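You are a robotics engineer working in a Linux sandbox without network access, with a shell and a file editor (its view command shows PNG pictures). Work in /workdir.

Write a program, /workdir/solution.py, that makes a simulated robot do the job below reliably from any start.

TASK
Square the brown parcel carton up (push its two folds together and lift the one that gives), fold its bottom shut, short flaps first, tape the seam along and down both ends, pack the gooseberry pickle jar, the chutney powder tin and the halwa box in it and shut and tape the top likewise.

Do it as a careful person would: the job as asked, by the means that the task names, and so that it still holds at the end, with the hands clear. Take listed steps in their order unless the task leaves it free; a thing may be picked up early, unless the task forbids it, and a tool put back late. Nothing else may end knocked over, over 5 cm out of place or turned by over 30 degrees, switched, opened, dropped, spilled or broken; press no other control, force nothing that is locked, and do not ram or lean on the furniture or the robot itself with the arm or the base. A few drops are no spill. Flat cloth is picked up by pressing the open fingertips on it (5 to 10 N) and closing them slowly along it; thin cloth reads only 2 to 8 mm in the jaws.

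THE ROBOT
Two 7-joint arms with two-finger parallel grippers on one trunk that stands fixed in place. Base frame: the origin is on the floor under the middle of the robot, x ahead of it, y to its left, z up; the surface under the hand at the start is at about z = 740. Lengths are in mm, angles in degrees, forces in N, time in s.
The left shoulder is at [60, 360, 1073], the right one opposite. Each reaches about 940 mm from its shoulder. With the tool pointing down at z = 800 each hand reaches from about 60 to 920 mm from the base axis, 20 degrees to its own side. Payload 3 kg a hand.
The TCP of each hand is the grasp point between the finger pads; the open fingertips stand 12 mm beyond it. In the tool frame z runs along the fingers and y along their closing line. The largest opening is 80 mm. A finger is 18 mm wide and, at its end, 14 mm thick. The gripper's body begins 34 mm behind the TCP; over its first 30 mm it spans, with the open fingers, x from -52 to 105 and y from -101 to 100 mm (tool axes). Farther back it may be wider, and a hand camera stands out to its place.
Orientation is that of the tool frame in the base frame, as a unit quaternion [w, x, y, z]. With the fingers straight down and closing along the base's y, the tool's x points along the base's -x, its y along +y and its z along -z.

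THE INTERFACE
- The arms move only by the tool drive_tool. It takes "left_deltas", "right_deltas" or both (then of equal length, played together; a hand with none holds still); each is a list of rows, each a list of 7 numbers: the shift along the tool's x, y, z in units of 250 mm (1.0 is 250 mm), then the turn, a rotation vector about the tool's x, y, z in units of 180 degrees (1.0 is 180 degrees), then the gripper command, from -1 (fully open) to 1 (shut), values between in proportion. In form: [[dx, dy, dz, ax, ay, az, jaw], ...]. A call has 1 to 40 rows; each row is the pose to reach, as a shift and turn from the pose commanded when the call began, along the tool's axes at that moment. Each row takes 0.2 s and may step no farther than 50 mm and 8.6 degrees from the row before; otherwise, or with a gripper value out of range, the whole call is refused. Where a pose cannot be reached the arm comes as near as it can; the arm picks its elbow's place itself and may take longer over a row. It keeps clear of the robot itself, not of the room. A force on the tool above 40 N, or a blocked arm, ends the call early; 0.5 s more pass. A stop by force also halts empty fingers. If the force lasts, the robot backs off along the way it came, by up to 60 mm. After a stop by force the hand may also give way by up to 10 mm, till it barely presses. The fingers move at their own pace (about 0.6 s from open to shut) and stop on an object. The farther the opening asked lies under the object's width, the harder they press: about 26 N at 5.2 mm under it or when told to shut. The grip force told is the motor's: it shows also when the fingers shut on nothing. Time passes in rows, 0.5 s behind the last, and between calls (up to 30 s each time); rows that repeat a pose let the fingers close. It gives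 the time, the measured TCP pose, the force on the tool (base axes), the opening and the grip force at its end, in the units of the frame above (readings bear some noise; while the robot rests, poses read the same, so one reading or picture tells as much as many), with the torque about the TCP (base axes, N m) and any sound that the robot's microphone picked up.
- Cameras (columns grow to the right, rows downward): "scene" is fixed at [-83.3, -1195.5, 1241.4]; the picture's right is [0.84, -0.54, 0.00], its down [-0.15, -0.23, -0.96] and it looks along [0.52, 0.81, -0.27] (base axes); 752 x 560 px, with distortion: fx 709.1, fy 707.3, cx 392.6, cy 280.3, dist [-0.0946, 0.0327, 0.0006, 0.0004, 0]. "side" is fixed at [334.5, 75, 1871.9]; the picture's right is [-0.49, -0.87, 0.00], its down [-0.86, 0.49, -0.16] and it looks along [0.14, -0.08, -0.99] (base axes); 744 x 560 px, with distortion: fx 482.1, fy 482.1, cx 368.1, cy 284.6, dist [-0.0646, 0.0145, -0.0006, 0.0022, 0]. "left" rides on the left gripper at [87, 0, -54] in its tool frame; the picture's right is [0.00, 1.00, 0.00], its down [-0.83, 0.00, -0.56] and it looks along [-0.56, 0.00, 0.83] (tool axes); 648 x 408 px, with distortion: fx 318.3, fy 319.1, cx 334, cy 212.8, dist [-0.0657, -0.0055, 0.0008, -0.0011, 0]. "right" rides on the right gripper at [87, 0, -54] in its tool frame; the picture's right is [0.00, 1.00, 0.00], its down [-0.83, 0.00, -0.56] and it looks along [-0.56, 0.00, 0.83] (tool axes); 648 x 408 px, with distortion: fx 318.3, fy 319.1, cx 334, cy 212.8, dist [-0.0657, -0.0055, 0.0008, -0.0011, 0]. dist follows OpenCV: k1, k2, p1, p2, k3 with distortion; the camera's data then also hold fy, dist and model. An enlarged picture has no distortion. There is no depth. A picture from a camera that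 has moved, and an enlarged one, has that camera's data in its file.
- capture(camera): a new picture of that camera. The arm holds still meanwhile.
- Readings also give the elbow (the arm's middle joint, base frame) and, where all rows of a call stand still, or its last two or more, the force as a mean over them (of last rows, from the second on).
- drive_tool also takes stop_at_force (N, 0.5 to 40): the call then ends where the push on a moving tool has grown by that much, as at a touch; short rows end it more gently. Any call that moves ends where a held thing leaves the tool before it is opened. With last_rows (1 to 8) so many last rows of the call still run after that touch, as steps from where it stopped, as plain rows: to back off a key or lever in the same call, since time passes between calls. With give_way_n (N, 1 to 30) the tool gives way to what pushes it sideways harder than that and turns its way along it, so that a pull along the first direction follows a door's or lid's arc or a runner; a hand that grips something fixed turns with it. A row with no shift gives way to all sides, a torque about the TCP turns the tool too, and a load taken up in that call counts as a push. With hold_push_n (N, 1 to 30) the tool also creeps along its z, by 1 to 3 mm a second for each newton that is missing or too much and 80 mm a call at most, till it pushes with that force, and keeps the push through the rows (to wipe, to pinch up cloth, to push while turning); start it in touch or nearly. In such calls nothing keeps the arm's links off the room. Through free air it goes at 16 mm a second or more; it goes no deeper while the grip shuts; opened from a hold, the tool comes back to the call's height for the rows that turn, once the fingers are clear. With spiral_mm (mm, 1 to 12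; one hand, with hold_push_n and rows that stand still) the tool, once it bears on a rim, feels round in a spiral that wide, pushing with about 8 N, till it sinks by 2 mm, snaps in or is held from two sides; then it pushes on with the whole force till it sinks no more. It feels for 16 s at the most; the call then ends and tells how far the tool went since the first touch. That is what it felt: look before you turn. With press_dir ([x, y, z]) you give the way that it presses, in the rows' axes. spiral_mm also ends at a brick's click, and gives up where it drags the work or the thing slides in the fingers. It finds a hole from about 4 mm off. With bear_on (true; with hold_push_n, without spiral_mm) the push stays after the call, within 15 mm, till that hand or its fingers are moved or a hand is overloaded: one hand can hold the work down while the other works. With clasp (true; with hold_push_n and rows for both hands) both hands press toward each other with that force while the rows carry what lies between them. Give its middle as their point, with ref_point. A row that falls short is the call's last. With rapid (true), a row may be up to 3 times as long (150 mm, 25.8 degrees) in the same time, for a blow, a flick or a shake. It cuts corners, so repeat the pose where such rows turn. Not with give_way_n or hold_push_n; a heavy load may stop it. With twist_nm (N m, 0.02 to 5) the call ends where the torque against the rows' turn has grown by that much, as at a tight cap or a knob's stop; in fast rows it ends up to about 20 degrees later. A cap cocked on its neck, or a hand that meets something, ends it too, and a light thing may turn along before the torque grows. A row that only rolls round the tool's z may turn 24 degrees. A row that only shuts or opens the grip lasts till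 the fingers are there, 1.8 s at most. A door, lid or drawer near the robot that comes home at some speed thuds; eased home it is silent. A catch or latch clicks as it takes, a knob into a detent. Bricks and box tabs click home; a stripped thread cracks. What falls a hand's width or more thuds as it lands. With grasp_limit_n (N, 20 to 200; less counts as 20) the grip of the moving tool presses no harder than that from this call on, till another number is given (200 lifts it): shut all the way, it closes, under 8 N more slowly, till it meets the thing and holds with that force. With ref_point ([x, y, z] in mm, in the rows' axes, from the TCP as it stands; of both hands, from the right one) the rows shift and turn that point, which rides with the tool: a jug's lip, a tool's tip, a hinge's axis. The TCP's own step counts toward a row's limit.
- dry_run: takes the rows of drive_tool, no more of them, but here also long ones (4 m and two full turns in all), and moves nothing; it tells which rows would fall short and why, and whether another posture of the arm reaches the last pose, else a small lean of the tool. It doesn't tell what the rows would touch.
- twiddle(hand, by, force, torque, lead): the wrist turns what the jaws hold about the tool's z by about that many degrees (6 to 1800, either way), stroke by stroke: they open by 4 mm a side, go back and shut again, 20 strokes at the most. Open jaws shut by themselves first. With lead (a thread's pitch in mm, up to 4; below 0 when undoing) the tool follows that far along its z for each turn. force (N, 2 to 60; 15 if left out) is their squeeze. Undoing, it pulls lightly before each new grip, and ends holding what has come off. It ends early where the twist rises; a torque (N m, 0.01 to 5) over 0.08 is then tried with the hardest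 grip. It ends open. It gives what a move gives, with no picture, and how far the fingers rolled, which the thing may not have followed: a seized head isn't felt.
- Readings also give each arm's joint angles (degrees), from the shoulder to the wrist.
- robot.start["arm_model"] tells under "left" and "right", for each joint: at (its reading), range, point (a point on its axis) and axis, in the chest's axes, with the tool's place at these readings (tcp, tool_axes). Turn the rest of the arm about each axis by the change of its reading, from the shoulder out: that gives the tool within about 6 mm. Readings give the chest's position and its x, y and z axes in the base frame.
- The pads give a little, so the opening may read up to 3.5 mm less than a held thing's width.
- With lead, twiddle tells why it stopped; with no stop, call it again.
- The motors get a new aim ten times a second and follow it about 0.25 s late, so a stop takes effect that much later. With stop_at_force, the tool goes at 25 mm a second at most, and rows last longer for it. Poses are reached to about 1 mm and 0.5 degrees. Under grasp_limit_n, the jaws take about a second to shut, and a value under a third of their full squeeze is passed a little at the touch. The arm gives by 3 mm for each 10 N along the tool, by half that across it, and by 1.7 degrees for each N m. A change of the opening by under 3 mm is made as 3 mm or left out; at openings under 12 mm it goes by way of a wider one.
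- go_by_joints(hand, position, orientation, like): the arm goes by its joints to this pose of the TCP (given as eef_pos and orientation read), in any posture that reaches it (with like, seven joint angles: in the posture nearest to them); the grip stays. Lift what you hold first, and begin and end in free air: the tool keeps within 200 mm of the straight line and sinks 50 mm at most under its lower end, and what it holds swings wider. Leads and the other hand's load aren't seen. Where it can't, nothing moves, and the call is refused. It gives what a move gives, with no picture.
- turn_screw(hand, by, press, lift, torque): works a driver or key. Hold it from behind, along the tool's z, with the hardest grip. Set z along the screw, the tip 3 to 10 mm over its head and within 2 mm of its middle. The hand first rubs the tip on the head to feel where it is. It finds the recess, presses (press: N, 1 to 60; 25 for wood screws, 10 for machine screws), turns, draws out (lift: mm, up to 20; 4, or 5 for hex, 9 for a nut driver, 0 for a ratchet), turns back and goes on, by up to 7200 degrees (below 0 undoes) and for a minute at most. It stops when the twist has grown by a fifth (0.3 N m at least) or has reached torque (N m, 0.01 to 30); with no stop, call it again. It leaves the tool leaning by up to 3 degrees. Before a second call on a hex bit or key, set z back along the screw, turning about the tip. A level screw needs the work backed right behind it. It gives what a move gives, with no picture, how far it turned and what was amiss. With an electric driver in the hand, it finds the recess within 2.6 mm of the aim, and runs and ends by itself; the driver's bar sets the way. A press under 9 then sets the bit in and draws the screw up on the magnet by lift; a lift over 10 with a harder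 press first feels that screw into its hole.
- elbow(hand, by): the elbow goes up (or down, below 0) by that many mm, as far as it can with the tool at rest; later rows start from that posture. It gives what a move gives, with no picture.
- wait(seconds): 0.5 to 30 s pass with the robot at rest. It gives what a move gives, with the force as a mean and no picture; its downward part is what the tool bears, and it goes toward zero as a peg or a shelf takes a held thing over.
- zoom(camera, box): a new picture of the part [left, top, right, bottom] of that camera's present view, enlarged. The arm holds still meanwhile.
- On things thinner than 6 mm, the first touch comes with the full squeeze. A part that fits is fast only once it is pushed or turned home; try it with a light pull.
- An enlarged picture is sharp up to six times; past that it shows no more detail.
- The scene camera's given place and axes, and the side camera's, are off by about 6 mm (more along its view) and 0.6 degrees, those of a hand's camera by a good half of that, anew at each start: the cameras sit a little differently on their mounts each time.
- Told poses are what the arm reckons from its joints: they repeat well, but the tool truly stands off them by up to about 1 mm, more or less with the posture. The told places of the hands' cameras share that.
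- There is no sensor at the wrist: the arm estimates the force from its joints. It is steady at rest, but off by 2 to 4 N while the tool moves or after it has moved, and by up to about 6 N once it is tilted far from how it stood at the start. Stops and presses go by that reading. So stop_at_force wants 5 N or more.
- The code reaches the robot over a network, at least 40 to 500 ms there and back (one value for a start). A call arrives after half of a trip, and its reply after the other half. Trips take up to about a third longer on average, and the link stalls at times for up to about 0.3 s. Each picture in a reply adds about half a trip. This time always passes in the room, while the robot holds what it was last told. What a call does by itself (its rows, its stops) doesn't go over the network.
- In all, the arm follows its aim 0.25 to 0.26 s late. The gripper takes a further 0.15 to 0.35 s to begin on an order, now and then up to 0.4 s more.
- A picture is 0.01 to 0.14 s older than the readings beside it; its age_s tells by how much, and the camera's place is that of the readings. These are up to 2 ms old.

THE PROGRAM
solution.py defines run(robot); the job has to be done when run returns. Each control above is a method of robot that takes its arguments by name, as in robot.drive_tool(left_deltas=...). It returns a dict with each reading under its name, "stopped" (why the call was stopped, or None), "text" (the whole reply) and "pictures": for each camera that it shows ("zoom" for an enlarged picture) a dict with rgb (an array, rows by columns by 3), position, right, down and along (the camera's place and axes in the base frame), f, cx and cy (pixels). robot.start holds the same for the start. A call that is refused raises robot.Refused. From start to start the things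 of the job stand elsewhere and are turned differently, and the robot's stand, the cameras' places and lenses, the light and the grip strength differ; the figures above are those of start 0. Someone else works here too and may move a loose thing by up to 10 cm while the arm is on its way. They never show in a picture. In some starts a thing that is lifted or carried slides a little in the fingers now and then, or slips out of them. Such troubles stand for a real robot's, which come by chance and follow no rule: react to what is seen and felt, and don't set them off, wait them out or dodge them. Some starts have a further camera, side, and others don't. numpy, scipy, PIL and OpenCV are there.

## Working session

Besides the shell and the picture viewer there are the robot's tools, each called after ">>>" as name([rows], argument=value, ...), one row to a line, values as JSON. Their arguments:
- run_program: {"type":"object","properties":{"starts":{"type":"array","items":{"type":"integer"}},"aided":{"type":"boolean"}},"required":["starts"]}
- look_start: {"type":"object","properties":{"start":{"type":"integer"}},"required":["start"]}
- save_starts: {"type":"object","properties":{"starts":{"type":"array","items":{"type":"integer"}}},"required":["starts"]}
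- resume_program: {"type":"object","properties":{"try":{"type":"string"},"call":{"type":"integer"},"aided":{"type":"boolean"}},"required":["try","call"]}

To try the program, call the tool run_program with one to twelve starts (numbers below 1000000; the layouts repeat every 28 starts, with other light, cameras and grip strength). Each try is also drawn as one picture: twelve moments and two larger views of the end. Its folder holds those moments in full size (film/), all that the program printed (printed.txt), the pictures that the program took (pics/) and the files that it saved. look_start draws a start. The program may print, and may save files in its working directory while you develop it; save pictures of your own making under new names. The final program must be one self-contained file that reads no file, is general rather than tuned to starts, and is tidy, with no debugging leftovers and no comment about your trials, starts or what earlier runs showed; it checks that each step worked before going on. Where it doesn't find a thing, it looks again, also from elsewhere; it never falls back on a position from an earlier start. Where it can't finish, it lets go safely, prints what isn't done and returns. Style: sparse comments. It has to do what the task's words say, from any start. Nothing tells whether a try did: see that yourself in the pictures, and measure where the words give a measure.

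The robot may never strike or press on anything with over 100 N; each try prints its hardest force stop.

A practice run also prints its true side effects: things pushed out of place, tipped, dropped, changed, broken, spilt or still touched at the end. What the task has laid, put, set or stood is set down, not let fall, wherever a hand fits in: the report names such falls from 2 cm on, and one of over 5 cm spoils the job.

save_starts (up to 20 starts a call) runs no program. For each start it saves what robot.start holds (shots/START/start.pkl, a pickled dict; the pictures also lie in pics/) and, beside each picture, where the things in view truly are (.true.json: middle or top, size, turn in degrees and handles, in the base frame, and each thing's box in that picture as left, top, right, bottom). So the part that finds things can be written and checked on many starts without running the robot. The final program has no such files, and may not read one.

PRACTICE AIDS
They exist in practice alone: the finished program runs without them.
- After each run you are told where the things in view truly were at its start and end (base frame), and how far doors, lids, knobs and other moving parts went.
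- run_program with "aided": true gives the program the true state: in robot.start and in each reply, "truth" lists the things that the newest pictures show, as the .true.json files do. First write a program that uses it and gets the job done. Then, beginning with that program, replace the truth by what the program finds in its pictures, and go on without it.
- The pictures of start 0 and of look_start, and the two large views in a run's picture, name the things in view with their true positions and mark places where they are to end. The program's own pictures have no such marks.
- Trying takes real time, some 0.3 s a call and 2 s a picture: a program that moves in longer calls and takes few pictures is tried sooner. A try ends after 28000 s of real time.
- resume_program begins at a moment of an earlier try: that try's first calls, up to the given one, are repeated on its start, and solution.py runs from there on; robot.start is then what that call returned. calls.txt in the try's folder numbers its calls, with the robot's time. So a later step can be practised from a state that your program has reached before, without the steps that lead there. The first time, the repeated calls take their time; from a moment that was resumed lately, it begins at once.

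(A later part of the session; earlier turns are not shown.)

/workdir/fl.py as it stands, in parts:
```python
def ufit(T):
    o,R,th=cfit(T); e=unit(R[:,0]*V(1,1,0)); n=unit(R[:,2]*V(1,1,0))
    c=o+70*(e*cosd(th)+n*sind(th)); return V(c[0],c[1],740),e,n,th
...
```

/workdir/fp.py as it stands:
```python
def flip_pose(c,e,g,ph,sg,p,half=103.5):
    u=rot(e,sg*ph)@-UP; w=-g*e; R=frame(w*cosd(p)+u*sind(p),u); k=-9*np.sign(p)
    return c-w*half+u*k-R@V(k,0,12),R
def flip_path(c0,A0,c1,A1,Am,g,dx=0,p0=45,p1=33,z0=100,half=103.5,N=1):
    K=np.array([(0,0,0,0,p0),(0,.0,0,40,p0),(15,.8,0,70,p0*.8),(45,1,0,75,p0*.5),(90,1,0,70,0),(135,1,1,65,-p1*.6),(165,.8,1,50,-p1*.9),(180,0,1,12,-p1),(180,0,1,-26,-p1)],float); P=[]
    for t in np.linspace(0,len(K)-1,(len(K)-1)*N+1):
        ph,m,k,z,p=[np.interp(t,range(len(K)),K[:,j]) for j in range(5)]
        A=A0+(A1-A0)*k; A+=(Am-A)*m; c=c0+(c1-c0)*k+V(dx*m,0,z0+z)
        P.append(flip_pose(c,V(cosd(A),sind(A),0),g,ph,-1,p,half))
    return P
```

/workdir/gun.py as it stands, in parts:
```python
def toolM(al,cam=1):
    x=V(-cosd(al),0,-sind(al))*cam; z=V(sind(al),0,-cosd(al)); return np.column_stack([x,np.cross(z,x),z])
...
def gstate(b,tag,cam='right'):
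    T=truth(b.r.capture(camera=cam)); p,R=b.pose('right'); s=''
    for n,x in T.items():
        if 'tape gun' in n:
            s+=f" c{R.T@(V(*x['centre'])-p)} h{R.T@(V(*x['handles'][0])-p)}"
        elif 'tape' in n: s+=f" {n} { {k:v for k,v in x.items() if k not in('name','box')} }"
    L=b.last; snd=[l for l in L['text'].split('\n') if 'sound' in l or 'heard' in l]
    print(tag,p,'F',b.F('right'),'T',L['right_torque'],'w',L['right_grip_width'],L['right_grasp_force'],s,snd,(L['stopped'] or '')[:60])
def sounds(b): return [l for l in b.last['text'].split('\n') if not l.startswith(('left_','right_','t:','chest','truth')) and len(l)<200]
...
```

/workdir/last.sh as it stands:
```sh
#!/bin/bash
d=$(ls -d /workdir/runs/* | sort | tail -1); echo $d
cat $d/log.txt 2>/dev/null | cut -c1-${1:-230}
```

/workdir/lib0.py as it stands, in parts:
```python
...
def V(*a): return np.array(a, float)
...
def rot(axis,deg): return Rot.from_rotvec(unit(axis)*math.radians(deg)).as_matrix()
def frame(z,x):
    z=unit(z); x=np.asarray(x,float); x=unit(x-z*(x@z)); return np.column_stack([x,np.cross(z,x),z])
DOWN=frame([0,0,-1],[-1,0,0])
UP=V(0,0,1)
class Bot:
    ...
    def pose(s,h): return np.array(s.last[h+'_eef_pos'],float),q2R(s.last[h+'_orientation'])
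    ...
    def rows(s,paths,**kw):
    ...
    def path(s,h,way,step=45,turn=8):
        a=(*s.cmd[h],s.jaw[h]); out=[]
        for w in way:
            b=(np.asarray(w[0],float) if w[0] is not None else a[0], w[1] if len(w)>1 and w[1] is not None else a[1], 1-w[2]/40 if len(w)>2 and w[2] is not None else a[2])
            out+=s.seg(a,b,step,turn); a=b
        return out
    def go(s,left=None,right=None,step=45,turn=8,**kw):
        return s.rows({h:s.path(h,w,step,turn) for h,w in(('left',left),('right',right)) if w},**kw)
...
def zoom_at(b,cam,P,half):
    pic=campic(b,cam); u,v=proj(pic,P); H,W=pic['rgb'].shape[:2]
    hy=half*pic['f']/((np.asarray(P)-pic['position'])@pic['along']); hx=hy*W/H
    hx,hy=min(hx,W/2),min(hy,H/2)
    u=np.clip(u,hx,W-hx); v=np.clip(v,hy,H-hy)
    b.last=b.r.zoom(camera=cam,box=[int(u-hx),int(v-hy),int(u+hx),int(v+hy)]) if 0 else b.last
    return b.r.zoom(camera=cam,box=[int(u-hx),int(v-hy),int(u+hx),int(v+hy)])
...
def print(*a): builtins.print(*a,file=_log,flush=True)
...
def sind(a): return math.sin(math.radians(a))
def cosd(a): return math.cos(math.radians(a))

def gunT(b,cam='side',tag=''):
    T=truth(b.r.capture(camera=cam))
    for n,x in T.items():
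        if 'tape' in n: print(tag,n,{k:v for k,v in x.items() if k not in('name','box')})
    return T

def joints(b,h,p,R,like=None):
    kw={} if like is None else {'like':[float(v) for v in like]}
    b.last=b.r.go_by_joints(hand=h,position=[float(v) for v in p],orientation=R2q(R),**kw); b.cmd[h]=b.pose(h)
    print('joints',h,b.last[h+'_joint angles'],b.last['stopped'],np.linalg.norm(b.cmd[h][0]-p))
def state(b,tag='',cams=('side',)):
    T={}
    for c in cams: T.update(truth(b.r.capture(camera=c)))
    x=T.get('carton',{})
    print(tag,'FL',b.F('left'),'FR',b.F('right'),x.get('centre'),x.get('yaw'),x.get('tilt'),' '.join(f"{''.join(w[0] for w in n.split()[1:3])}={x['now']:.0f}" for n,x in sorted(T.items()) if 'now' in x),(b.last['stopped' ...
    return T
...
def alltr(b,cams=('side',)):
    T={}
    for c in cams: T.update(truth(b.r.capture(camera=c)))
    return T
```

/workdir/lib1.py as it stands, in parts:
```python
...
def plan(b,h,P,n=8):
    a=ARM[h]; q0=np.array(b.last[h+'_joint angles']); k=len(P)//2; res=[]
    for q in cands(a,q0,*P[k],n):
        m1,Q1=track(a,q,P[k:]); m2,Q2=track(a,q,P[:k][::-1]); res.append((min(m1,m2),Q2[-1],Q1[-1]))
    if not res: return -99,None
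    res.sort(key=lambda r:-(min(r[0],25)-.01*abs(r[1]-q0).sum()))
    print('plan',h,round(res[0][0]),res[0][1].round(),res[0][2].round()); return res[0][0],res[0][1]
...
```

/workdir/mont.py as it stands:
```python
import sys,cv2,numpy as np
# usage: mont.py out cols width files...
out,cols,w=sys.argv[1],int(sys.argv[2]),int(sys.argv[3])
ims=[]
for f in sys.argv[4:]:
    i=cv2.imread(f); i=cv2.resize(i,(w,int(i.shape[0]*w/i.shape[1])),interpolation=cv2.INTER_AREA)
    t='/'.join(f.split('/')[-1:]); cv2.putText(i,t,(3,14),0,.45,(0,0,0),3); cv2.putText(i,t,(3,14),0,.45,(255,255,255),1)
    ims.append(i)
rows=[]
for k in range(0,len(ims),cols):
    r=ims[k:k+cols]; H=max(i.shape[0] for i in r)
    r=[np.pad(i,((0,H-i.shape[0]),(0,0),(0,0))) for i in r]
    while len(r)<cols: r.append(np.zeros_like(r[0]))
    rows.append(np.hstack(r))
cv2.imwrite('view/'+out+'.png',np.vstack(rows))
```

```bash
cd /workdir && ./last.sh 260
```

```text
/workdir/runs/045_start21
[464.7 -86.  740. ] [-0.5 -0.9  0. ] [ 0.9 -0.5 -0. ] 88.6
qL[-25. -41.  33. 138.  21.  78.  -3.] qR[-42. -38.  31. 149.  33.  52. -41.] None
above [ 476.  -404.5  798.5] F [-2.1  0.7  1. ] T [-0.12, -0.23, 0.01] w 0.0 15.5  c[-28.5   6.7  39.6] h[ 45.2 -49.6  16.9] [] stopped in row 10 (right hand): the held thing left the tool
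down [ 477.4 -405.8  769.4] F [-1.9  1.7  0.8] T [-0.33, -0.14, 0.05] w 0.0 15.7  c[-37.2   4.9  11.9] h[ 35.  -53.6 -10.5] [] 
 blue tape gun {'centre': [522.0, -412.0, 769.0], 'size': [307.0, 125.0, 58.0], 'yaw': 46.0, 'tilt': 0, 'foot_top_z': [740.0, 798.0], 'handles': [[469.0, -491.0, 769.0]]}
plan left 38 [ -28.   13.   51.  108.   36.   74. -112.] [-13.  41.  39. 119.  48.  45.  44.]
joints left [-26.7, 13.0, 49.6, 108.2, 35.7, 74.6, -111.9] None 0.4269791443881785
plan right 6 [-22. -63.  28. 168.  73.  68. -91.] [-54.  25.  62. 156. 118.  33.  -1.]
joints right [-20.0, -62.4, 26.6, 167.8, 72.2, 66.2, -90.1] None 0.6909232464119642
near FL [1.7 1.8 0.9] FR [-0.6 -1.8  1.3] [404.0, -47.0, 861.0] -121.0 90 bb=90 bt=2 bw=91 fb=90 ft=2 lb=90 lt=-0 lw=89 rb=90 rt=0 rw=89 
["left joints allow a turn about the tool's z of: [140.0, -250.0]", "right joints allow a turn about the tool's z of: [260.0, -110.0]", 'stops so far: 1, the hardest at 40 N']
5 FL [ 4.9  8.  -1.2] FR [-4.  -6.  -1.3] [405.0, -48.0, 861.0] -120.0 90 bb=90 bt=1 bw=91 fb=90 ft=1 lb=90 lt=-0 lw=89 rb=90 rt=0 rw=89 
qL[ -16.   34.   45.  118.   30.   47. -119.] qR[ -30.  -16.   57.  164.  118.   37. -138.] [array([1.3, 0.5, 0.3]), array([0.8, 0.3, 0.1])]
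["left joints allow a turn about the tool's z of: [170.0, -210.0]", "right joints allow a turn about the tool's z of: [220.0, -170.0]", 'stops so far: 1, the hardest at 40 N']
13 FL [3.1 8.8 4.5] FR [-2.9 -8.   1.2] [412.0, -75.0, 861.0] -97.0 90 bb=90 bt=0 bw=91 fb=90 ft=1 lb=90 lw=89 rb=90 rt=0 rw=89 
qL[-27.  37.  48. 122.  57.  61. -92.] qR[ -43.   18.   40.  140.   66.   71. -104.] [array([ 0.1, -0. ,  0.8]), array([ 1.7, -0.2,  0.7])]
["left joints allow a turn about the tool's z of: [180.0, -150.0]", "right joints allow a turn about the tool's z of: [150.0, -170.0]", 'stops so far: 1, the hardest at 40 N']
21 FL [2.  8.9 1.5] FR [ 0.1 -7.6 -1.3] [377.0, -71.0, 883.0] -97.0 99 bb=90 bt=-1 bw=91 fb=90 ft=2 lb=90 lw=89 rb=90 rt=0 rw=89 
qL[-32.  30.  55. 136. 100.  45. -28.] qR[-43.   8.  43. 156. 105.  65. -30.] [array([-0.9,  0.5, -0.6]), array([1. , 0.4, 0. ])]
["left joints allow a turn about the tool's z of: [320.0, -80.0]", "right joints allow a turn about the tool's z of: [100.0, -220.0]", 'stops so far: 1, the hardest at 40 N']
29 FL [3.2 7.1 2.4] FR [-3.2 -5.6  0.7] [361.0, -38.0, 861.0] -113.0 90 bb=90 bt=-0 bw=91 fb=90 ft=1 lb=90 lt=-0 lw=89 rb=90 rt=0 rw=89 
qL[-13.  36.  39. 120.  50.  49.  46.] qR[-35.   3.  48. 161. 115.  46.  18.] [array([-0.1,  0.7,  0. ]), array([0.6, 0.4, 0.6])]
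```

```bash
cd /workdir && ls runs/045_start21/pics/*.png | tr '\n' ' ' | sed 's#runs/045_start21/pics/##g'; python3 mont.py out 3 520 $(ls runs/045_start21/pics/*right.png | head -1) $(ls runs/045_start21/pics/*scene.png)
```

```text
294_zoom.png 295_side.png 299_right.png 301_right.png 305_side.png 310_side.png 311_scene.png 313_side.png 314_scene.png 316_side.png 317_scene.png 319_side.png 320_scene.png 322_side.png 323_scene.png 
```

View /workdir/view/out.png

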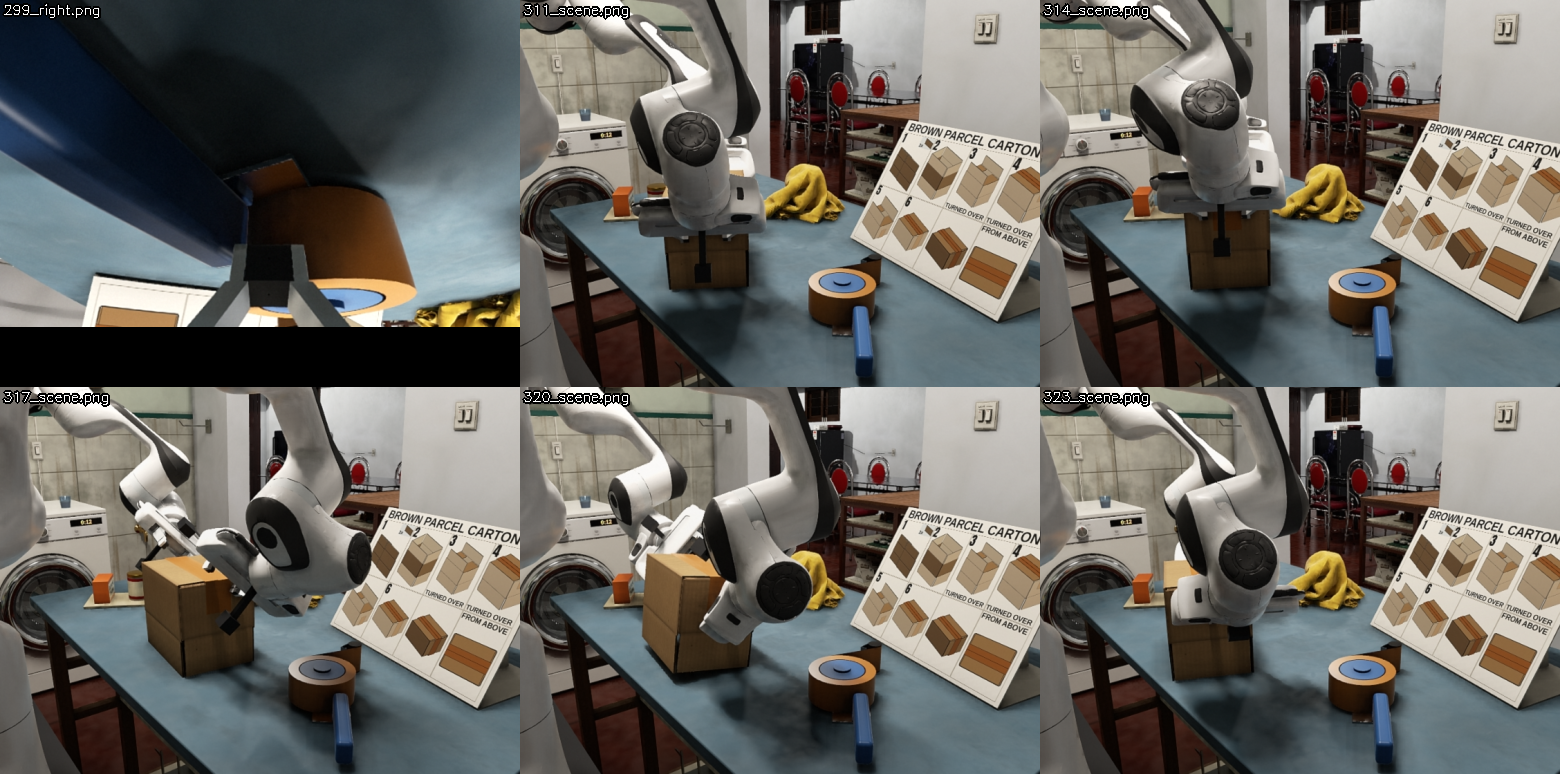

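```bash
cd /workdir && sed -n '247,275p' runs/045_start21/calls.txt | tr '\n' ';'; cat > exp3.py <<'E'
def run(robot):
    b=Bot(robot); c,e,n,th=ufit(alltr(b)); print(c,e,n,th)
    P={h:flip_path(c,238.5,c,245,262,g,20,N=4)[0] for h,g in(('left',-1),('right',1))}
    def mv(i,z,**kw):
        b.go(**{h:[(P[h][0]-g*e*i+UP*z,P[h][1])] for h,g in(('left',-1),('right',1))},step=3,**kw); b.last=b.r.wait(seconds=.5); state(b,(i,z))
    for w in((-2,0),(1,0),(3,0),(3,3),(3,10),(3,20),(3,10),(3,0),(6,0),(6,3),(6,10),(6,20)): mv(*w)
E
cat lib0.py kin.py lib1.py cl.py fl.py gun.py fp.py exp3.py > solution.py
```

```text
247 284.9 s capture;248 287.6 s drive_tool;249 291.0 s drive_tool;250 293.8 s drive_tool;251 293.9 s capture;252 295.6 s drive_tool;253 295.7 s capture;254 297.5 s drive_tool;255 299.4 s drive_tool;256 299.5 s capture;257 303.2 s go_by_joints;258 305.2 s go_by_joints;259 307.1 s drive_tool;260 308.3 s drive_tool;261 308.4 s capture;262 308.5 s capture;263 310.8 s drive_tool;264 310.9 s capture;265 311.0 s capture;266 314.9 s drive_tool;267 315.0 s capture;268 315.1 s capture;269 319.1 s drive_tool;270 319.1 s capture;271 319.5 s capture;272 323.3 s drive_tool;273 323.4 s capture;274 323.6 s capture;
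```

>>> resume_program(try="045_start21", call=260, aided=true)

```text
start 21: the program ran to its end; ended at 337 s after 37 calls; force stops 0; side effects: parcel right is still touched; parcel left is still touched; picture: runs/046_start21/film.png
truly, at the start (base frame, mm): brown parcel carton middle [490.0, -10.0, 742.0], turned -90.0 degrees; gooseberry pickle jar middle [606.0, 249.0, 782.0], turned 59.0 degrees; brown parcel carton inside top [445.0, -10.0, 813.0], turned -90.0 degrees; chutney powder tin middle [529.0, 295.0, 783.0], turned 59.0 degrees; halwa box middle [452.0, 341.0, 778.0], turned 59.0 degrees; brown parcel carton back wall middle [490.0, -150.0, 751.0], turned to 178.0 degrees (shut 90.0, open 0.0); brown parcel carton left wall middle [490.0, 20.0, 748.0], turned to 2.0 degrees (shut 90.0, open 0.0); brown parcel carton back bottom flap middle [404.0, -150.0, 751.0], turned to 0.0 degrees (shut 90.0, open 0.0); brown parcel carton right wall middle [490.0, -180.0, 744.0], turned to 2.0 degrees (shut 90.0, open 0.0); brown parcel carton front bottom flap middle [404.0, -10.0, 742.0], turned to 0.0 degrees (shut 90.0, open 0.0); brown parcel carton back top flap middle [576.0, -150.0, 751.0], turned to 0.0 degrees (shut 90.0, open 0.0); brown parcel carton left bottom flap middle [408.0, 20.0, 748.0], turned to 0.0 degrees (shut 90.0, open 0.0); brown parcel carton front top flap middle [576.0, -10.0, 742.0], turned to 0.0 degrees (shut 90.0, open 0.0); brown parcel carton right bottom flap middle [408.0, -180.0, 744.0], turned to -0.0 degrees (shut 90.0, open 0.0); brown parcel carton left top flap middle [572.0, 20.0, 748.0], turned to 0.0 degrees (shut 90.0, open 0.0); food board middle [529.0, 295.0, 744.0], turned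 59.0 degrees
truly, at the end (base frame, mm): brown parcel carton middle [403.0, -47.0, 861.0], turned -120.0 degrees; gooseberry pickle jar middle [606.0, 249.0, 782.0], turned 59.0 degrees; brown parcel carton inside top [465.0, -83.0, 906.0], turned -120.0 degrees; chutney powder tin middle [529.0, 295.0, 783.0], turned 59.0 degrees; halwa box middle [452.0, 341.0, 778.0], turned 59.0 degrees; brown parcel carton right wall middle [414.0, -172.0, 861.0], turned to 88.6 degrees (shut 90.0, open 0.0); brown parcel carton left wall middle [516.0, 4.0, 861.0], turned to 88.6 degrees (shut 90.0, open 0.0); brown parcel carton left bottom flap middle [497.0, -26.0, 908.0], turned to 89.9 degrees (shut 90.0, open 0.0); brown parcel carton right bottom flap middle [432.0, -142.0, 908.0], turned to 89.9 degrees (shut 90.0, open 0.0); brown parcel carton right top flap middle [414.0, -172.0, 779.0], turned to 0.0 degrees (shut 90.0, open 0.0); brown parcel carton left top flap middle [516.0, 4.0, 779.0], turned to -0.0 degrees (shut 90.0, open 0.0); brown parcel carton back bottom flap middle [495.0, -104.0, 912.0], turned to 90.3 degrees (shut 90.0, open 0.0); brown parcel carton front bottom flap middle [434.0, -65.0, 912.0], turned to 90.3 degrees (shut 90.0, open 0.0); brown parcel carton back wall middle [526.0, -121.0, 861.0], turned to 91.4 degrees (shut 90.0, open 0.0); brown parcel carton back top flap middle [525.0, -121.0, 775.0], turned to 1.4 degrees (shut 90.0, open 0.0); brown parcel carton front top flap middle [404.0, -47.0, 775.0], turned to 1.4 degrees (shut 90.0, open 0.0)
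truly, parts that move: brown parcel carton back wall turns from 90 (shut) to 0 (open) degrees: 178 at the start, 91.4 to 178 on the way, 91.4 at the end; brown parcel carton left wall turns from 90 (shut) to 0 (open) degrees: 2 at the start, 2 to 88.6 on the way, 88.6 at the end; brown parcel carton back bottom flap turns from 90 (shut) to 0 (open) degrees: 0 at the start, 0 to 90.3 on the way, 90.3 at the end; brown parcel carton right wall turns from 90 (shut) to 0 (open) degrees: 2 at the start, 2 to 88.6 on the way, 88.6 at the end; brown parcel carton front bottom flap turns from 90 (shut) to 0 (open) degrees: 0 at the start, 0 to 90.3 on the way, 90.3 at the end; brown parcel carton back top flap turns from 90 (shut) to 0 (open) degrees: 0 at the start, 0 to 1.6 on the way, 1.4 at the end; brown parcel carton left bottom flap turns from 90 (shut) to 0 (open) degrees: 0 at the start, 0 to 90 on the way, 89.9 at the end; brown parcel carton front top flap turns from 90 (shut) to 0 (open) degrees: 0 at the start, 0 to 1.7 on the way, 1.4 at the end
```

```bash
cd /workdir && ./last.sh 100
```

```text
/workdir/runs/046_start21
[464.7 -86.  740. ] [-0.5 -0.9 -0. ] [ 0.9 -0.5 -0. ] 88.6
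(-2, 0) FL [-1.7  2.   0.9] FR [-0.4 -0.8  1.7] [404.0, -47.0, 861.0] -121.0 90 bb=90 bt=2 bw=91 fb=
(1, 0) FL [3.4 1.7 1.3] FR [-2.1 -3.3  1. ] [403.0, -48.0, 861.0] -120.0 90 bb=90 bt=1 bw=91 fb=90 f
(3, 0) FL [4.8 7.5 2.5] FR [-3.6 -6.6  1.8] [403.0, -47.0, 861.0] -120.0 90 bb=90 bt=1 bw=91 fb=90 f
(3, 3) FL [3.3 8.3 1.3] FR [-3.1 -6.1  0.1] [403.0, -47.0, 861.0] -120.0 90 bb=90 bt=1 bw=91 fb=90 f
(3, 10) FL [ 4.5  6.3 -0.2] FR [-2.7 -6.5 -0.6] [403.0, -47.0, 861.0] -120.0 90 bb=90 bt=1 bw=91 fb=
(3, 20) FL [2.8 6.4 0.8] FR [-4.  -5.9 -1.3] [403.0, -47.0, 861.0] -120.0 90 bb=90 bt=1 bw=91 fb=90 
(3, 10) FL [2.2 5.9 0.7] FR [-4.2 -5.   1.1] [403.0, -47.0, 861.0] -120.0 90 bb=90 bt=1 bw=91 fb=90 
(3, 0) FL [4.3 6.4 2. ] FR [-4.4 -6.6  0.8] [403.0, -47.0, 861.0] -120.0 90 bb=90 bt=1 bw=91 fb=90 f
(6, 0) FL [ 6.4 13.4  0.7] FR [ -6.6 -10.8   0.6] [403.0, -47.0, 861.0] -120.0 90 bb=90 bt=1 bw=91 f
(6, 3) FL [ 6.7 12.8  2. ] FR [ -7.  -10.1   0. ] [403.0, -47.0, 861.0] -120.0 90 bb=90 bt=1 bw=91 f
(6, 10) FL [ 6.  12.2  1.2] FR [ -6.6 -10.8  -0.5] [403.0, -47.0, 861.0] -120.0 90 bb=90 bt=1 bw=91 
(6, 20) FL [ 6.5 11.4  0.9] FR [ -7.6 -10.1  -1.8] [403.0, -47.0, 861.0] -120.0 90 bb=90 bt=1 bw=91 
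```

```bash
cd /workdir && cat > exp3.py <<'E'
def run(robot):
    b=Bot(robot); c,e,n,th=ufit(alltr(b)); print(c,e,n,th); GG=(('left',-1),('right',1))
    def P(g,i,z,p):
        R=frame(-g*e*cosd(p)-UP*sind(p),UP); return c+g*e*(103.5-i)+UP*(125+z)-R@V(9,0,12),R
    for h,g in GG:
        W=[P(g,-40,200,30),P(g,-25,0,20),P(g,0,0,0)]; m,q=plan(b,h,W); joints(b,h,*W[0],q)
    def mv(i,z,p,w=56,**kw):
        b.go(**{h:[(*P(g,i,z,p),w)] for h,g in GG},**kw)
    mv(-25,0,20)
    for p,w in((0,56),(6,56),(15,56),(30,56),(0,0),(15,0)):
        mv(-6,0,p,w,step=10); mv(4,0,p,w,step=3); mv(4,12,p,w,step=3); state(b,(p,w)); mv(4,0,p,w,step=3); mv(-6,0,p,w,step=5)
E
cat lib0.py kin.py lib1.py cl.py fl.py gun.py fp.py exp3.py > solution.py
```

```text
(no output)
```

>>> resume_program(try="045_start21", call=256, aided=true)

```text
start 21: the program ran to its end; ended at 349 s after 40 calls; force stops 0; side effects: none; picture: runs/047_start21/film.png
truly, at the start (base frame, mm): brown parcel carton middle [490.0, -10.0, 742.0], turned -90.0 degrees; gooseberry pickle jar middle [606.0, 249.0, 782.0], turned 59.0 degrees; brown parcel carton inside top [445.0, -10.0, 813.0], turned -90.0 degrees; chutney powder tin middle [529.0, 295.0, 783.0], turned 59.0 degrees; halwa box middle [452.0, 341.0, 778.0], turned 59.0 degrees; brown parcel carton back wall middle [490.0, -150.0, 751.0], turned to 178.0 degrees (shut 90.0, open 0.0); brown parcel carton left wall middle [490.0, 20.0, 748.0], turned to 2.0 degrees (shut 90.0, open 0.0); brown parcel carton back bottom flap middle [404.0, -150.0, 751.0], turned to 0.0 degrees (shut 90.0, open 0.0); brown parcel carton right wall middle [490.0, -180.0, 744.0], turned to 2.0 degrees (shut 90.0, open 0.0);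 brown parcel carton front bottom flap middle [404.0, -10.0, 742.0], turned to 0.0 degrees (shut 90.0, open 0.0); brown parcel carton back top flap middle [576.0, -150.0, 751.0], turned to 0.0 degrees (shut 90.0, open 0.0); brown parcel carton left bottom flap middle [408.0, 20.0, 748.0], turned to 0.0 degrees (shut 90.0, open 0.0); brown parcel carton front top flap middle [576.0, -10.0, 742.0], turned to 0.0 degrees (shut 90.0, open 0.0); brown parcel carton right bottom flap middle [408.0, -180.0, 744.0], turned to -0.0 degrees (shut 90.0, open 0.0); brown parcel carton left top flap middle [572.0, 20.0, 748.0], turned to 0.0 degrees (shut 90.0, open 0.0); food board middle [529.0, 295.0, 744.0], turned 59.0 degrees
truly, at the end (base frame, mm): brown parcel carton middle [404.0, -50.0, 861.0], turned -120.0 degrees; gooseberry pickle jar middle [606.0, 249.0, 782.0], turned 59.0 degrees; brown parcel carton inside top [466.0, -86.0, 906.0], turned -120.0 degrees; chutney powder tin middle [529.0, 295.0, 783.0], turned 59.0 degrees; halwa box middle [452.0, 341.0, 778.0], turned 59.0 degrees; brown parcel carton right wall middle [415.0, -176.0, 861.0], turned to 88.7 degrees (shut 90.0, open 0.0); brown parcel carton left wall middle [516.0, 1.0, 861.0], turned to 88.7 degrees (shut 90.0, open 0.0); brown parcel carton right bottom flap middle [433.0, -145.0, 908.0], turned to 89.9 degrees (shut 90.0, open 0.0); brown parcel carton left bottom flap middle [498.0, -30.0, 908.0], turned to 89.9 degrees (shut 90.0, open 0.0); brown parcel carton right top flap middle [414.0, -176.0, 779.0], turned to 0.0 degrees (shut 90.0, open 0.0); brown parcel carton left top flap middle [516.0, 1.0, 779.0], turned to -0.0 degrees (shut 90.0, open 0.0); brown parcel carton back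 bottom flap middle [496.0, -107.0, 912.0], turned to 90.2 degrees (shut 90.0, open 0.0); brown parcel carton front bottom flap middle [435.0, -68.0, 912.0], turned to 90.2 degrees (shut 90.0, open 0.0); brown parcel carton back wall middle [527.0, -125.0, 861.0], turned to 91.3 degrees (shut 90.0, open 0.0); brown parcel carton front top flap middle [404.0, -51.0, 775.0], turned to 0.3 degrees (shut 90.0, open 0.0); brown parcel carton back top flap middle [526.0, -124.0, 775.0], turned to 1.3 degrees (shut 90.0, open 0.0)
truly, parts that move: brown parcel carton back wall turns from 90 (shut) to 0 (open) degrees: 178 at the start, 91.3 to 178 on the way, 91.3 at the end; brown parcel carton left wall turns from 90 (shut) to 0 (open) degrees: 2 at the start, 2 to 88.7 on the way, 88.7 at the end; brown parcel carton back bottom flap turns from 90 (shut) to 0 (open) degrees: 0 at the start, 0 to 90.3 on the way, 90.2 at the end; brown parcel carton right wall turns from 90 (shut) to 0 (open) degrees: 2 at the start, 2 to 88.7 on the way, 88.7 at the end; brown parcel carton front bottom flap turns from 90 (shut) to 0 (open) degrees: 0 at the start, 0 to 90.3 on the way, 90.2 at the end; brown parcel carton back top flap turns from 90 (shut) to 0 (open) degrees: 0 at the start, 0 to 1.6 on the way, 1.3 at the end; brown parcel carton left bottom flap turns from 90 (shut) to 0 (open) degrees: 0 at the start, 0 to 90 on the way, 89.9 at the end; brown parcel carton front top flap turns from 90 (shut) to 0 (open) degrees: 0 at the start, 0 to 1.7 on the way, 0.3 at the end
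```

```bash
cd /workdir && ./last.sh 120
```

```text
/workdir/runs/047_start21
[464.8 -86.1 740. ] [-0.5 -0.9  0. ] [ 0.9 -0.5  0. ] 88.6
plan left 44 [-14.  17.  33. 110.  50.  79.  57.] [-13.  55.  33. 103.  57.  80.  36.]
joints left [-12.3, 17.1, 31.1, 109.5, 50.1, 79.7, 56.8] None 0.6223367110380007
plan right -4 [-13. -56.  23. 174.  92.  59.  71.] [-29.  25.  23. 162. 115.  83.  -9.]
joints right [80.9, -73.8, -50.9, 161.3, 116.7, -27.0, 17.2] None 0.12143557065303642
(0, 56) FL [ 4.6 12.   2.6] FR [-4.6 -8.9 -1.8] [405.0, -48.0, 872.0] -121.0 90 bb=90 bt=1 bw=91 fb=90 ft=1 lb=90 lt=-0 
(6, 56) FL [ 4.9 11.5  0.8] FR [ -2.5 -11.1  -1.3] [405.0, -49.0, 873.0] -120.0 90 bb=90 bt=1 bw=91 fb=90 ft=1 lb=90 lt=
(15, 56) FL [ 4.4 11.2  2.3] FR [ -3.9 -10.4  -0.8] [405.0, -48.0, 873.0] -120.0 90 bb=90 bt=1 bw=91 fb=90 ft=1 lb=90 lt
(30, 56) FL [ 3.7 11.   1.2] FR [-4.7 -7.1  0.9] [405.0, -49.0, 861.0] -120.0 90 bb=90 bt=1 bw=91 fb=90 ft=0 lb=90 lt=-0
(0, 0) FL [ 8.1  9.7 -0.2] FR [-6.6 -9.6 -3. ] [405.0, -49.0, 872.0] -120.0 90 bb=90 bt=1 bw=91 fb=90 ft=0 lb=90 lt=-0 l
(15, 0) FL [ 5.5 10.1  0.8] FR [-4.4 -9.3 -2. ] [405.0, -48.0, 873.0] -120.0 90 bb=90 bt=1 bw=91 fb=90 ft=0 lb=90 lt=-0 
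```

```bash
cd /workdir && grep -h " c\[" runs/03[4-9]*/log.txt runs/04[0-4]*/log.txt | sed 's/.*\(w [0-9.]* [0-9.]*\) *\(c\[.*\] h\[[^]]*\]\).*/\1 \2/' | uniq | awk 'NR%4==1' | head -14; cat > exp3.py <<'E'
def run(robot):
    b=Bot(robot); gstate(b,'start'); zoom_at(b,'left',b.pose('right')[0],120)
    b.go(left=[(V(420,250,1150),DOWN,56)])
    G=rot(UP,10); p=V(520,-380,769)+G@V(-47,-17.5,0); R=G@toolM(17)
    P=b.path('right',[(b.cmd['right'][0]+UP*60,),(p+UP*330,R)]); k=len(P)//2
    b.rows({'right':P[:k]}); gstate(b,'half'); b.rows({'right':P[k:]}); gstate(b,'flat'); zoom_at(b,'scene',b.pose('right')[0],200)
    for z in(200,80,45,30,15,0):
        b.go(right=[(p+UP*z,R)],step=25 if z>50 else 5); gstate(b,z)
        if z==80: zoom_at(b,'scene',b.pose('right')[0],200)
        if b.last['stopped']: return
    b.go(right=[(p,R,56)]*3); b.go(right=[(p+UP*250,R)]); gunT(b)
E
cat lib0.py kin.py lib1.py cl.py fl.py gun.py fp.py exp3.py > solution.py
```

```text
w 22.0 19.7 c[-44.1  16.9  14.5] h[ 44.4  -1.2 -15. ]
w 22.8 20.5 c[-44.   19.5  14.4] h[ 44.5  -2.1 -14.7]
w 22.0 19.9 c[-44.8  17.4  14.5] h[ 43.9  -0.3 -14.2]
w 22.0 20.1 c[-44.2  17.3  14.8] h[ 45.4   0.3 -14.1]
w 22.0 19.9 c[-43.8  17.5  14.6] h[ 45.1   0.5 -14. ]
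w 22.0 20.0 c[-47.4  17.6  15.4] h[ 41.4  -0.3 -13.8]
```

>>> resume_program(try="043_start21", call=246, aided=true)

```text
start 21: the program ran to its end; ended at 308 s after 26 calls; force stops 0; side effects: none; picture: runs/048_start21/film.png
truly, at the start (base frame, mm): brown parcel carton middle [490.0, -10.0, 742.0], turned -90.0 degrees; gooseberry pickle jar middle [606.0, 249.0, 782.0], turned 59.0 degrees; brown parcel carton inside top [445.0, -10.0, 813.0], turned -90.0 degrees; chutney powder tin middle [529.0, 295.0, 783.0], turned 59.0 degrees; halwa box middle [452.0, 341.0, 778.0], turned 59.0 degrees; brown parcel carton back wall middle [490.0, -150.0, 751.0], turned to 178.0 degrees (shut 90.0, open 0.0); brown parcel carton left wall middle [490.0, 20.0, 748.0], turned to 2.0 degrees (shut 90.0, open 0.0); brown parcel carton back bottom flap middle [404.0, -150.0, 751.0], turned to 0.0 degrees (shut 90.0, open 0.0); brown parcel carton right wall middle [490.0, -180.0, 744.0], turned to 2.0 degrees (shut 90.0, open 0.0); brown parcel carton front bottom flap middle [404.0, -10.0, 742.0], turned to 0.0 degrees (shut 90.0, open 0.0); brown parcel carton back top flap middle [576.0, -150.0, 751.0], turned to 0.0 degrees (shut 90.0, open 0.0); brown parcel carton left bottom flap middle [408.0, 20.0, 748.0], turned to 0.0 degrees (shut 90.0, open 0.0); brown parcel carton front top flap middle [576.0, -10.0, 742.0], turned to 0.0 degrees (shut 90.0, open 0.0); brown parcel carton right bottom flap middle [408.0, -180.0, 744.0], turned to -0.0 degrees (shut 90.0, open 0.0); brown parcel carton left top flap middle [572.0, 20.0, 748.0], turned to 0.0 degrees (shut 90.0, open 0.0); food board middle [529.0, 295.0, 744.0], turned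 59.0 degrees
truly, at the end (base frame, mm): brown parcel carton middle [404.0, -47.0, 861.0], turned -121.0 degrees; gooseberry pickle jar middle [606.0, 249.0, 782.0], turned 59.0 degrees; brown parcel carton inside top [466.0, -85.0, 906.0], turned -121.0 degrees; chutney powder tin middle [529.0, 295.0, 783.0], turned 59.0 degrees; halwa box middle [452.0, 341.0, 778.0], turned 59.0 degrees; blue tape gun middle [519.0, -379.0, 769.0], turned 10.0 degrees; brown parcel carton right wall middle [412.0, -173.0, 861.0], turned to 88.6 degrees (shut 90.0, open 0.0); brown parcel carton right bottom flap middle [431.0, -143.0, 908.0], turned to 90.0 degrees (shut 90.0, open 0.0); brown parcel carton back bottom flap middle [495.0, -106.0, 912.0], turned to 90.3 degrees (shut 90.0, open 0.0); brown parcel carton back wall middle [525.0, -125.0, 861.0], turned to 91.4 degrees (shut 90.0, open 0.0); brown parcel carton right top flap middle [412.0, -173.0, 779.0], turned to 0.0 degrees (shut 90.0, open 0.0); brown parcel carton front bottom flap middle [435.0, -66.0, 912.0], turned to 90.3 degrees (shut 90.0, open 0.0); brown parcel carton back top flap middle [525.0, -124.0, 775.0], turned to 1.6 degrees (shut 90.0, open 0.0); brown parcel carton left bottom flap middle [499.0, -29.0, 908.0], turned to 90.0 degrees (shut 90.0, open 0.0); brown parcel carton left wall middle [518.0, 1.0, 861.0], turned to 88.6 degrees (shut 90.0, open 0.0); carton leaflet middle [840.0, -380.0, 873.0], turned -102.0 degrees
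truly, parts that move: brown parcel carton back wall turns from 90 (shut) to 0 (open) degrees: 178 at the start, 91.4 to 178 on the way, 91.4 at the end; brown parcel carton left wall turns from 90 (shut) to 0 (open) degrees: 2 at the start, 2 to 88.6 on the way, 88.6 at the end; brown parcel carton back bottom flap turns from 90 (shut) to 0 (open) degrees: 0 at the start, 0 to 90.3 on the way, 90.3 at the end; brown parcel carton right wall turns from 90 (shut) to 0 (open) degrees: 2 at the start, 2 to 88.6 on the way, 88.6 at the end; brown parcel carton front bottom flap turns from 90 (shut) to 0 (open) degrees: 0 at the start, 0 to 90.3 on the way, 90.3 at the end; brown parcel carton back top flap turns from 90 (shut) to 0 (open) degrees: 0 at the start, 0 to 1.6 on the way, 1.6 at the end; brown parcel carton left bottom flap turns from 90 (shut) to 0 (open) degrees: 0 at the start, 0 to 90 on the way, 90 at the end; brown parcel carton front top flap turns from 90 (shut) to 0 (open) degrees: 0 at the start, 0 to 1.7 on the way, 1.7 at the end
```

```bash
cd /workdir && ./last.sh 200; d=$(ls -d runs/* | tail -1); python3 mont.py out 2 640 $(ls $d/pics/*right.png | sed -n '1p;3p') $(ls $d/pics/*zoom.png | tail -2)
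```

```text
/workdir/runs/048_start21
start [ 358.4 -261.1 1060.6] F [ 1.5  2.8 -5.9] T [0.14, 0.35, 0.61] w 22.0 19.6  c[-43.8  17.   14.6] h[ 44.8  -0.2 -14.6] [] 
half [ 407.4 -321.  1110.6] F [-2.3  0.  -5.4] T [0.15, 0.11, 0.31] w 22.0 19.8  c[-43.7  16.9  15.1] h[ 45.2   0.8 -14.6] [] 
flat [ 476.4 -405.2 1096.8] F [ 0.1 -0.5 -5.2] T [-0.12, 0.27, 0.01] w 22.0 20.0  c[-43.8  17.5  15.3] h[ 44.7   0.3 -14.8] [] 
200 [ 476.8 -405.   967.9] F [-1.   0.6 -3.1] T [-0.38, 0.25, 0.14] w 22.0 19.8  c[-43.4  17.4  15.1] h[ 45.1   0.2 -14.7] [] 
80 [ 473.4 -405.   848.3] F [-0.1  0.5 -1.5] T [-0.26, 0.35, 0.08] w 22.0 19.6  c[-44.8  17.3  14.9] h[ 43.9  -0.2 -14. ] [] 
45 [ 475.1 -404.5  813.3] F [ 1.1  0.5 -3.8] T [-0.23, 0.5, 0.02] w 22.0 20.2  c[-43.8  16.8  15.7] h[ 44.7  -0.5 -14.3] [] 
30 [ 475.6 -404.9  798.3] F [ 0.4 -0.3 -3.4] T [-0.06, 0.34, 0.04] w 22.0 20.5  c[-43.4  17.3  15.6] h[ 45.1   0.  -14.4] [] 
15 [ 475.5 -404.8  783.5] F [ 0.3  0.2 -2.5] T [-0.27, 0.33, 0.02] w 22.0 20.1  c[-43.7  17.1  14.8] h[ 45.1  -0.1 -14.1] [] 
0 [ 476.3 -404.6  769.4] F [-0.8  0.1  0.5] T [-0.13, -0.31, -0.1] w 22.0 20.0  c[-44.   17.   14.3] h[ 45.   -0.4 -13.7] [] 
 blue tape gun {'centre': [519.0, -379.0, 769.0], 'size': [307.0, 125.0, 58.0], 'yaw': 10.0, 'tilt': 0, 'foot_top_z': [740.0, 798.0], 'handles': [[430.0, -412.0, 769.0]]}
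```

View /workdir/view/out.png

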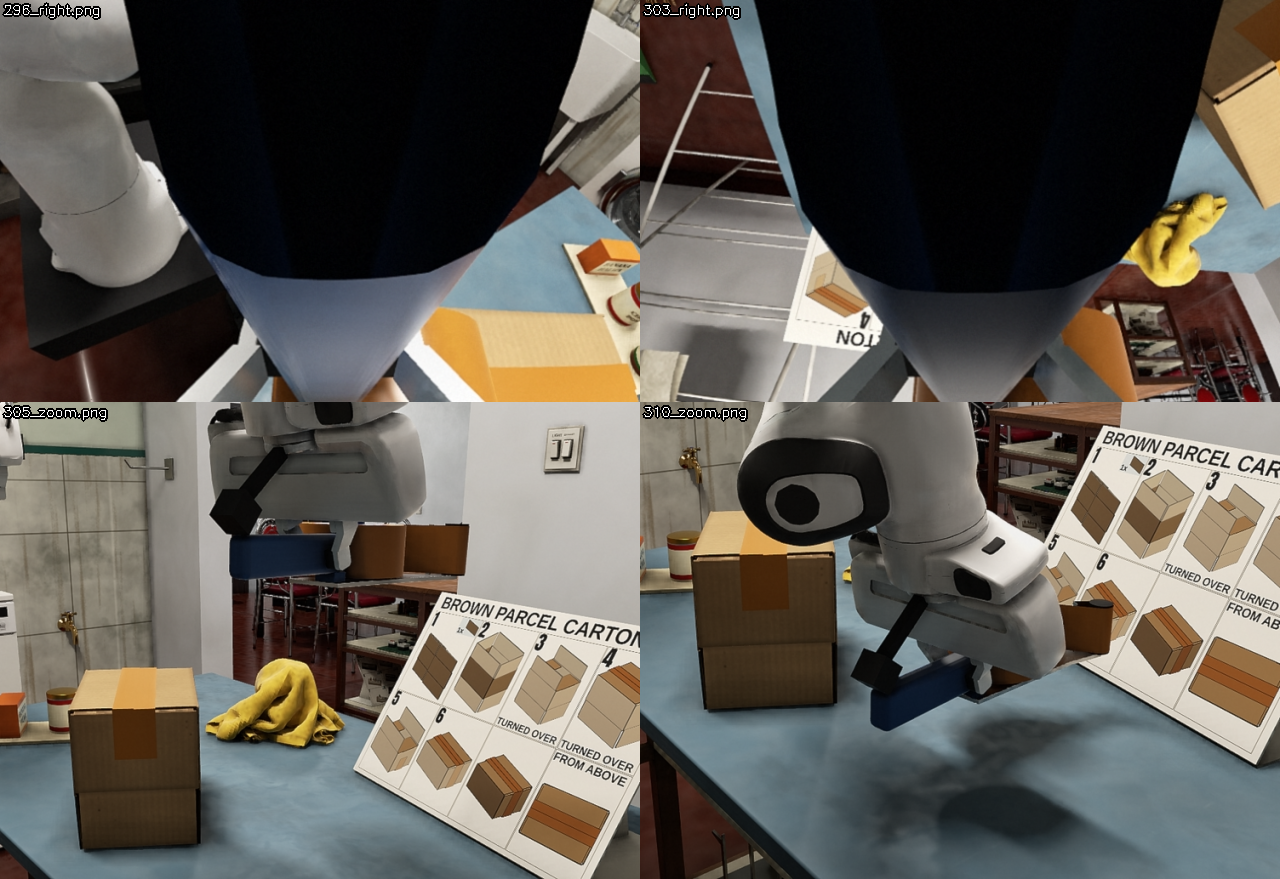

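```bash
cd /workdir && cat > exp3.py <<'E'
def run(robot):
    b=Bot(robot); gstate(b,'start')
    G=rot(UP,10); p=V(520,-380,769)+G@V(-47,-17.5,0); R=G@toolM(17)
    for z,s in((30,30),(330,45),(30,45),(330,45),(30,30),(200,30),(0,30)):
        b.go(right=[(p+UP*z,R)],step=s); gstate(b,(z,s))
        if b.last['stopped']: print(sounds(b)); return
E
cat lib0.py kin.py lib1.py cl.py fl.py gun.py fp.py exp3.py > solution.py; python3 - <<'E'
import glob
print(open('/workdir/runs/045_start21/printed.txt').read()[:600])
E
```

```text
(no output)
```

>>> resume_program(try="045_start21", call=249, aided=true)

```text
start 21: the program ran to its end; ended at 308 s after 15 calls; force stops 0; side effects: parcel gun is still touched; picture: runs/049_start21/film.png
truly, at the start (base frame, mm): brown parcel carton middle [490.0, -10.0, 742.0], turned -90.0 degrees; gooseberry pickle jar middle [606.0, 249.0, 782.0], turned 59.0 degrees; brown parcel carton inside top [445.0, -10.0, 813.0], turned -90.0 degrees; chutney powder tin middle [529.0, 295.0, 783.0], turned 59.0 degrees; halwa box middle [452.0, 341.0, 778.0], turned 59.0 degrees; brown parcel carton back wall middle [490.0, -150.0, 751.0], turned to 178.0 degrees (shut 90.0, open 0.0); brown parcel carton left wall middle [490.0, 20.0, 748.0], turned to 2.0 degrees (shut 90.0, open 0.0); brown parcel carton back bottom flap middle [404.0, -150.0, 751.0], turned to 0.0 degrees (shut 90.0, open 0.0); brown parcel carton right wall middle [490.0, -180.0, 744.0], turned to 2.0 degrees (shut 90.0, open 0.0); brown parcel carton front bottom flap middle [404.0, -10.0, 742.0], turned to 0.0 degrees (shut 90.0, open 0.0); brown parcel carton back top flap middle [576.0, -150.0, 751.0], turned to 0.0 degrees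 (shut 90.0, open 0.0); brown parcel carton left bottom flap middle [408.0, 20.0, 748.0], turned to 0.0 degrees (shut 90.0, open 0.0); brown parcel carton front top flap middle [576.0, -10.0, 742.0], turned to 0.0 degrees (shut 90.0, open 0.0); brown parcel carton right bottom flap middle [408.0, -180.0, 744.0], turned to -0.0 degrees (shut 90.0, open 0.0); brown parcel carton left top flap middle [572.0, 20.0, 748.0], turned to 0.0 degrees (shut 90.0, open 0.0); food board middle [529.0, 295.0, 744.0], turned 59.0 degrees
truly, at the end (base frame, mm): brown parcel carton middle [404.0, -47.0, 861.0], turned -121.0 degrees; gooseberry pickle jar middle [606.0, 249.0, 782.0], turned 59.0 degrees; brown parcel carton inside top [466.0, -85.0, 906.0], turned -121.0 degrees; chutney powder tin middle [529.0, 295.0, 783.0], turned 59.0 degrees; halwa box middle [452.0, 341.0, 778.0], turned 59.0 degrees; blue tape gun middle [522.0, -380.0, 769.0], turned 10.0 degrees; brown parcel carton right top flap middle [412.0, -173.0, 779.0], turned to 0.0 degrees (shut 90.0, open 0.0); brown parcel carton right wall middle [412.0, -173.0, 861.0], turned to 88.6 degrees (shut 90.0, open 0.0); brown parcel carton back top flap middle [525.0, -124.0, 775.0], turned to 1.6 degrees (shut 90.0, open 0.0); brown parcel carton back wall middle [525.0, -125.0, 861.0], turned to 91.4 degrees (shut 90.0, open 0.0); brown parcel carton right bottom flap middle [431.0, -143.0, 908.0], turned to 90.0 degrees (shut 90.0, open 0.0); brown parcel carton back bottom flap middle [495.0, -106.0, 912.0], turned to 90.3 degrees (shut 90.0, open 0.0); carton leaflet middle [840.0, -380.0, 873.0], turned -102.0 degrees; brown parcel carton front top flap middle [405.0, -48.0, 775.0], turned to 1.7 degrees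 (shut 90.0, open 0.0); brown parcel carton front bottom flap middle [435.0, -66.0, 912.0], turned to 90.3 degrees (shut 90.0, open 0.0); brown parcel carton left bottom flap middle [499.0, -29.0, 908.0], turned to 90.0 degrees (shut 90.0, open 0.0)
truly, parts that move: brown parcel carton back wall turns from 90 (shut) to 0 (open) degrees: 178 at the start, 91.4 to 178 on the way, 91.4 at the end; brown parcel carton left wall turns from 90 (shut) to 0 (open) degrees: 2 at the start, 2 to 88.6 on the way, 88.6 at the end; brown parcel carton back bottom flap turns from 90 (shut) to 0 (open) degrees: 0 at the start, 0 to 90.3 on the way, 90.3 at the end; brown parcel carton right wall turns from 90 (shut) to 0 (open) degrees: 2 at the start, 2 to 88.6 on the way, 88.6 at the end; brown parcel carton front bottom flap turns from 90 (shut) to 0 (open) degrees: 0 at the start, 0 to 90.3 on the way, 90.3 at the end; brown parcel carton back top flap turns from 90 (shut) to 0 (open) degrees: 0 at the start, 0 to 1.6 on the way, 1.6 at the end; brown parcel carton left bottom flap turns from 90 (shut) to 0 (open) degrees: 0 at the start, 0 to 90 on the way, 90 at the end; brown parcel carton front top flap turns from 90 (shut) to 0 (open) degrees: 0 at the start, 0 to 1.7 on the way, 1.7 at the end
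```

```bash
cd /workdir && ./last.sh 260
```

```text
/workdir/runs/049_start21
start [ 476.3 -405.4 1098.1] F [-0.3  1.  -3.1] T [-0.11, 0.19, -0.14] w 22.0 19.6  c[-43.   17.7  15.1] h[ 45.8  -0.1 -14.6] [] 
(30, 30) [ 478.5 -406.3  799.2] F [-2.8  1.1 -3.6] T [-0.32, 0.05, -0.08] w 22.0 20.1  c[-43.6  17.6  15.6] h[ 44.8   0.5 -14.5] [] 
(330, 45) [ 477.2 -405.3 1099.5] F [ 0.8  1.  -5. ] T [-0.09, 0.29, -0.02] w 22.0 19.9  c[-42.8  17.7  15.8] h[ 45.7  -0.4 -14.7] [] 
(30, 45) [ 478.1 -404.6  799.2] F [ 1.3  0.8 -5.2] T [-0.25, 0.15, 0.01] w 22.0 20.0  c[-44.3  17.7  15. ] h[ 44.5  -0.2 -14.7] [] 
(330, 45) [ 476.7 -405.5 1099. ] F [-0.7  0.2 -5.1] T [-0.15, 0.12, 0.01] w 22.0 19.8  c[-43.7  17.8  14.6] h[ 45.   -0.3 -15.1] [] 
(30, 30) [ 478.5 -405.4  799.2] F [-0.6 -0.4 -3.8] T [-0.1, 0.02, -0.06] w 22.0 20.4  c[-43.5  17.7  15.9] h[ 45.    0.6 -13.9] [] 
(200, 30) [ 477.5 -405.9  968.9] F [ 1.2  0.1 -5.7] T [-0.2, 0.48, -0.02] w 22.0 20.2  c[-43.8  17.2  14.5] h[ 44.8   0.1 -15. ] [] 
(0, 30) [ 479.8 -404.8  770.3] F [-0.1 -1.   1.2] T [0.06, -0.02, 0.28] w 22.0 20.1  c[-44.2  17.   15.5] h[ 45.6  -0.1 -13.3] [] 
```

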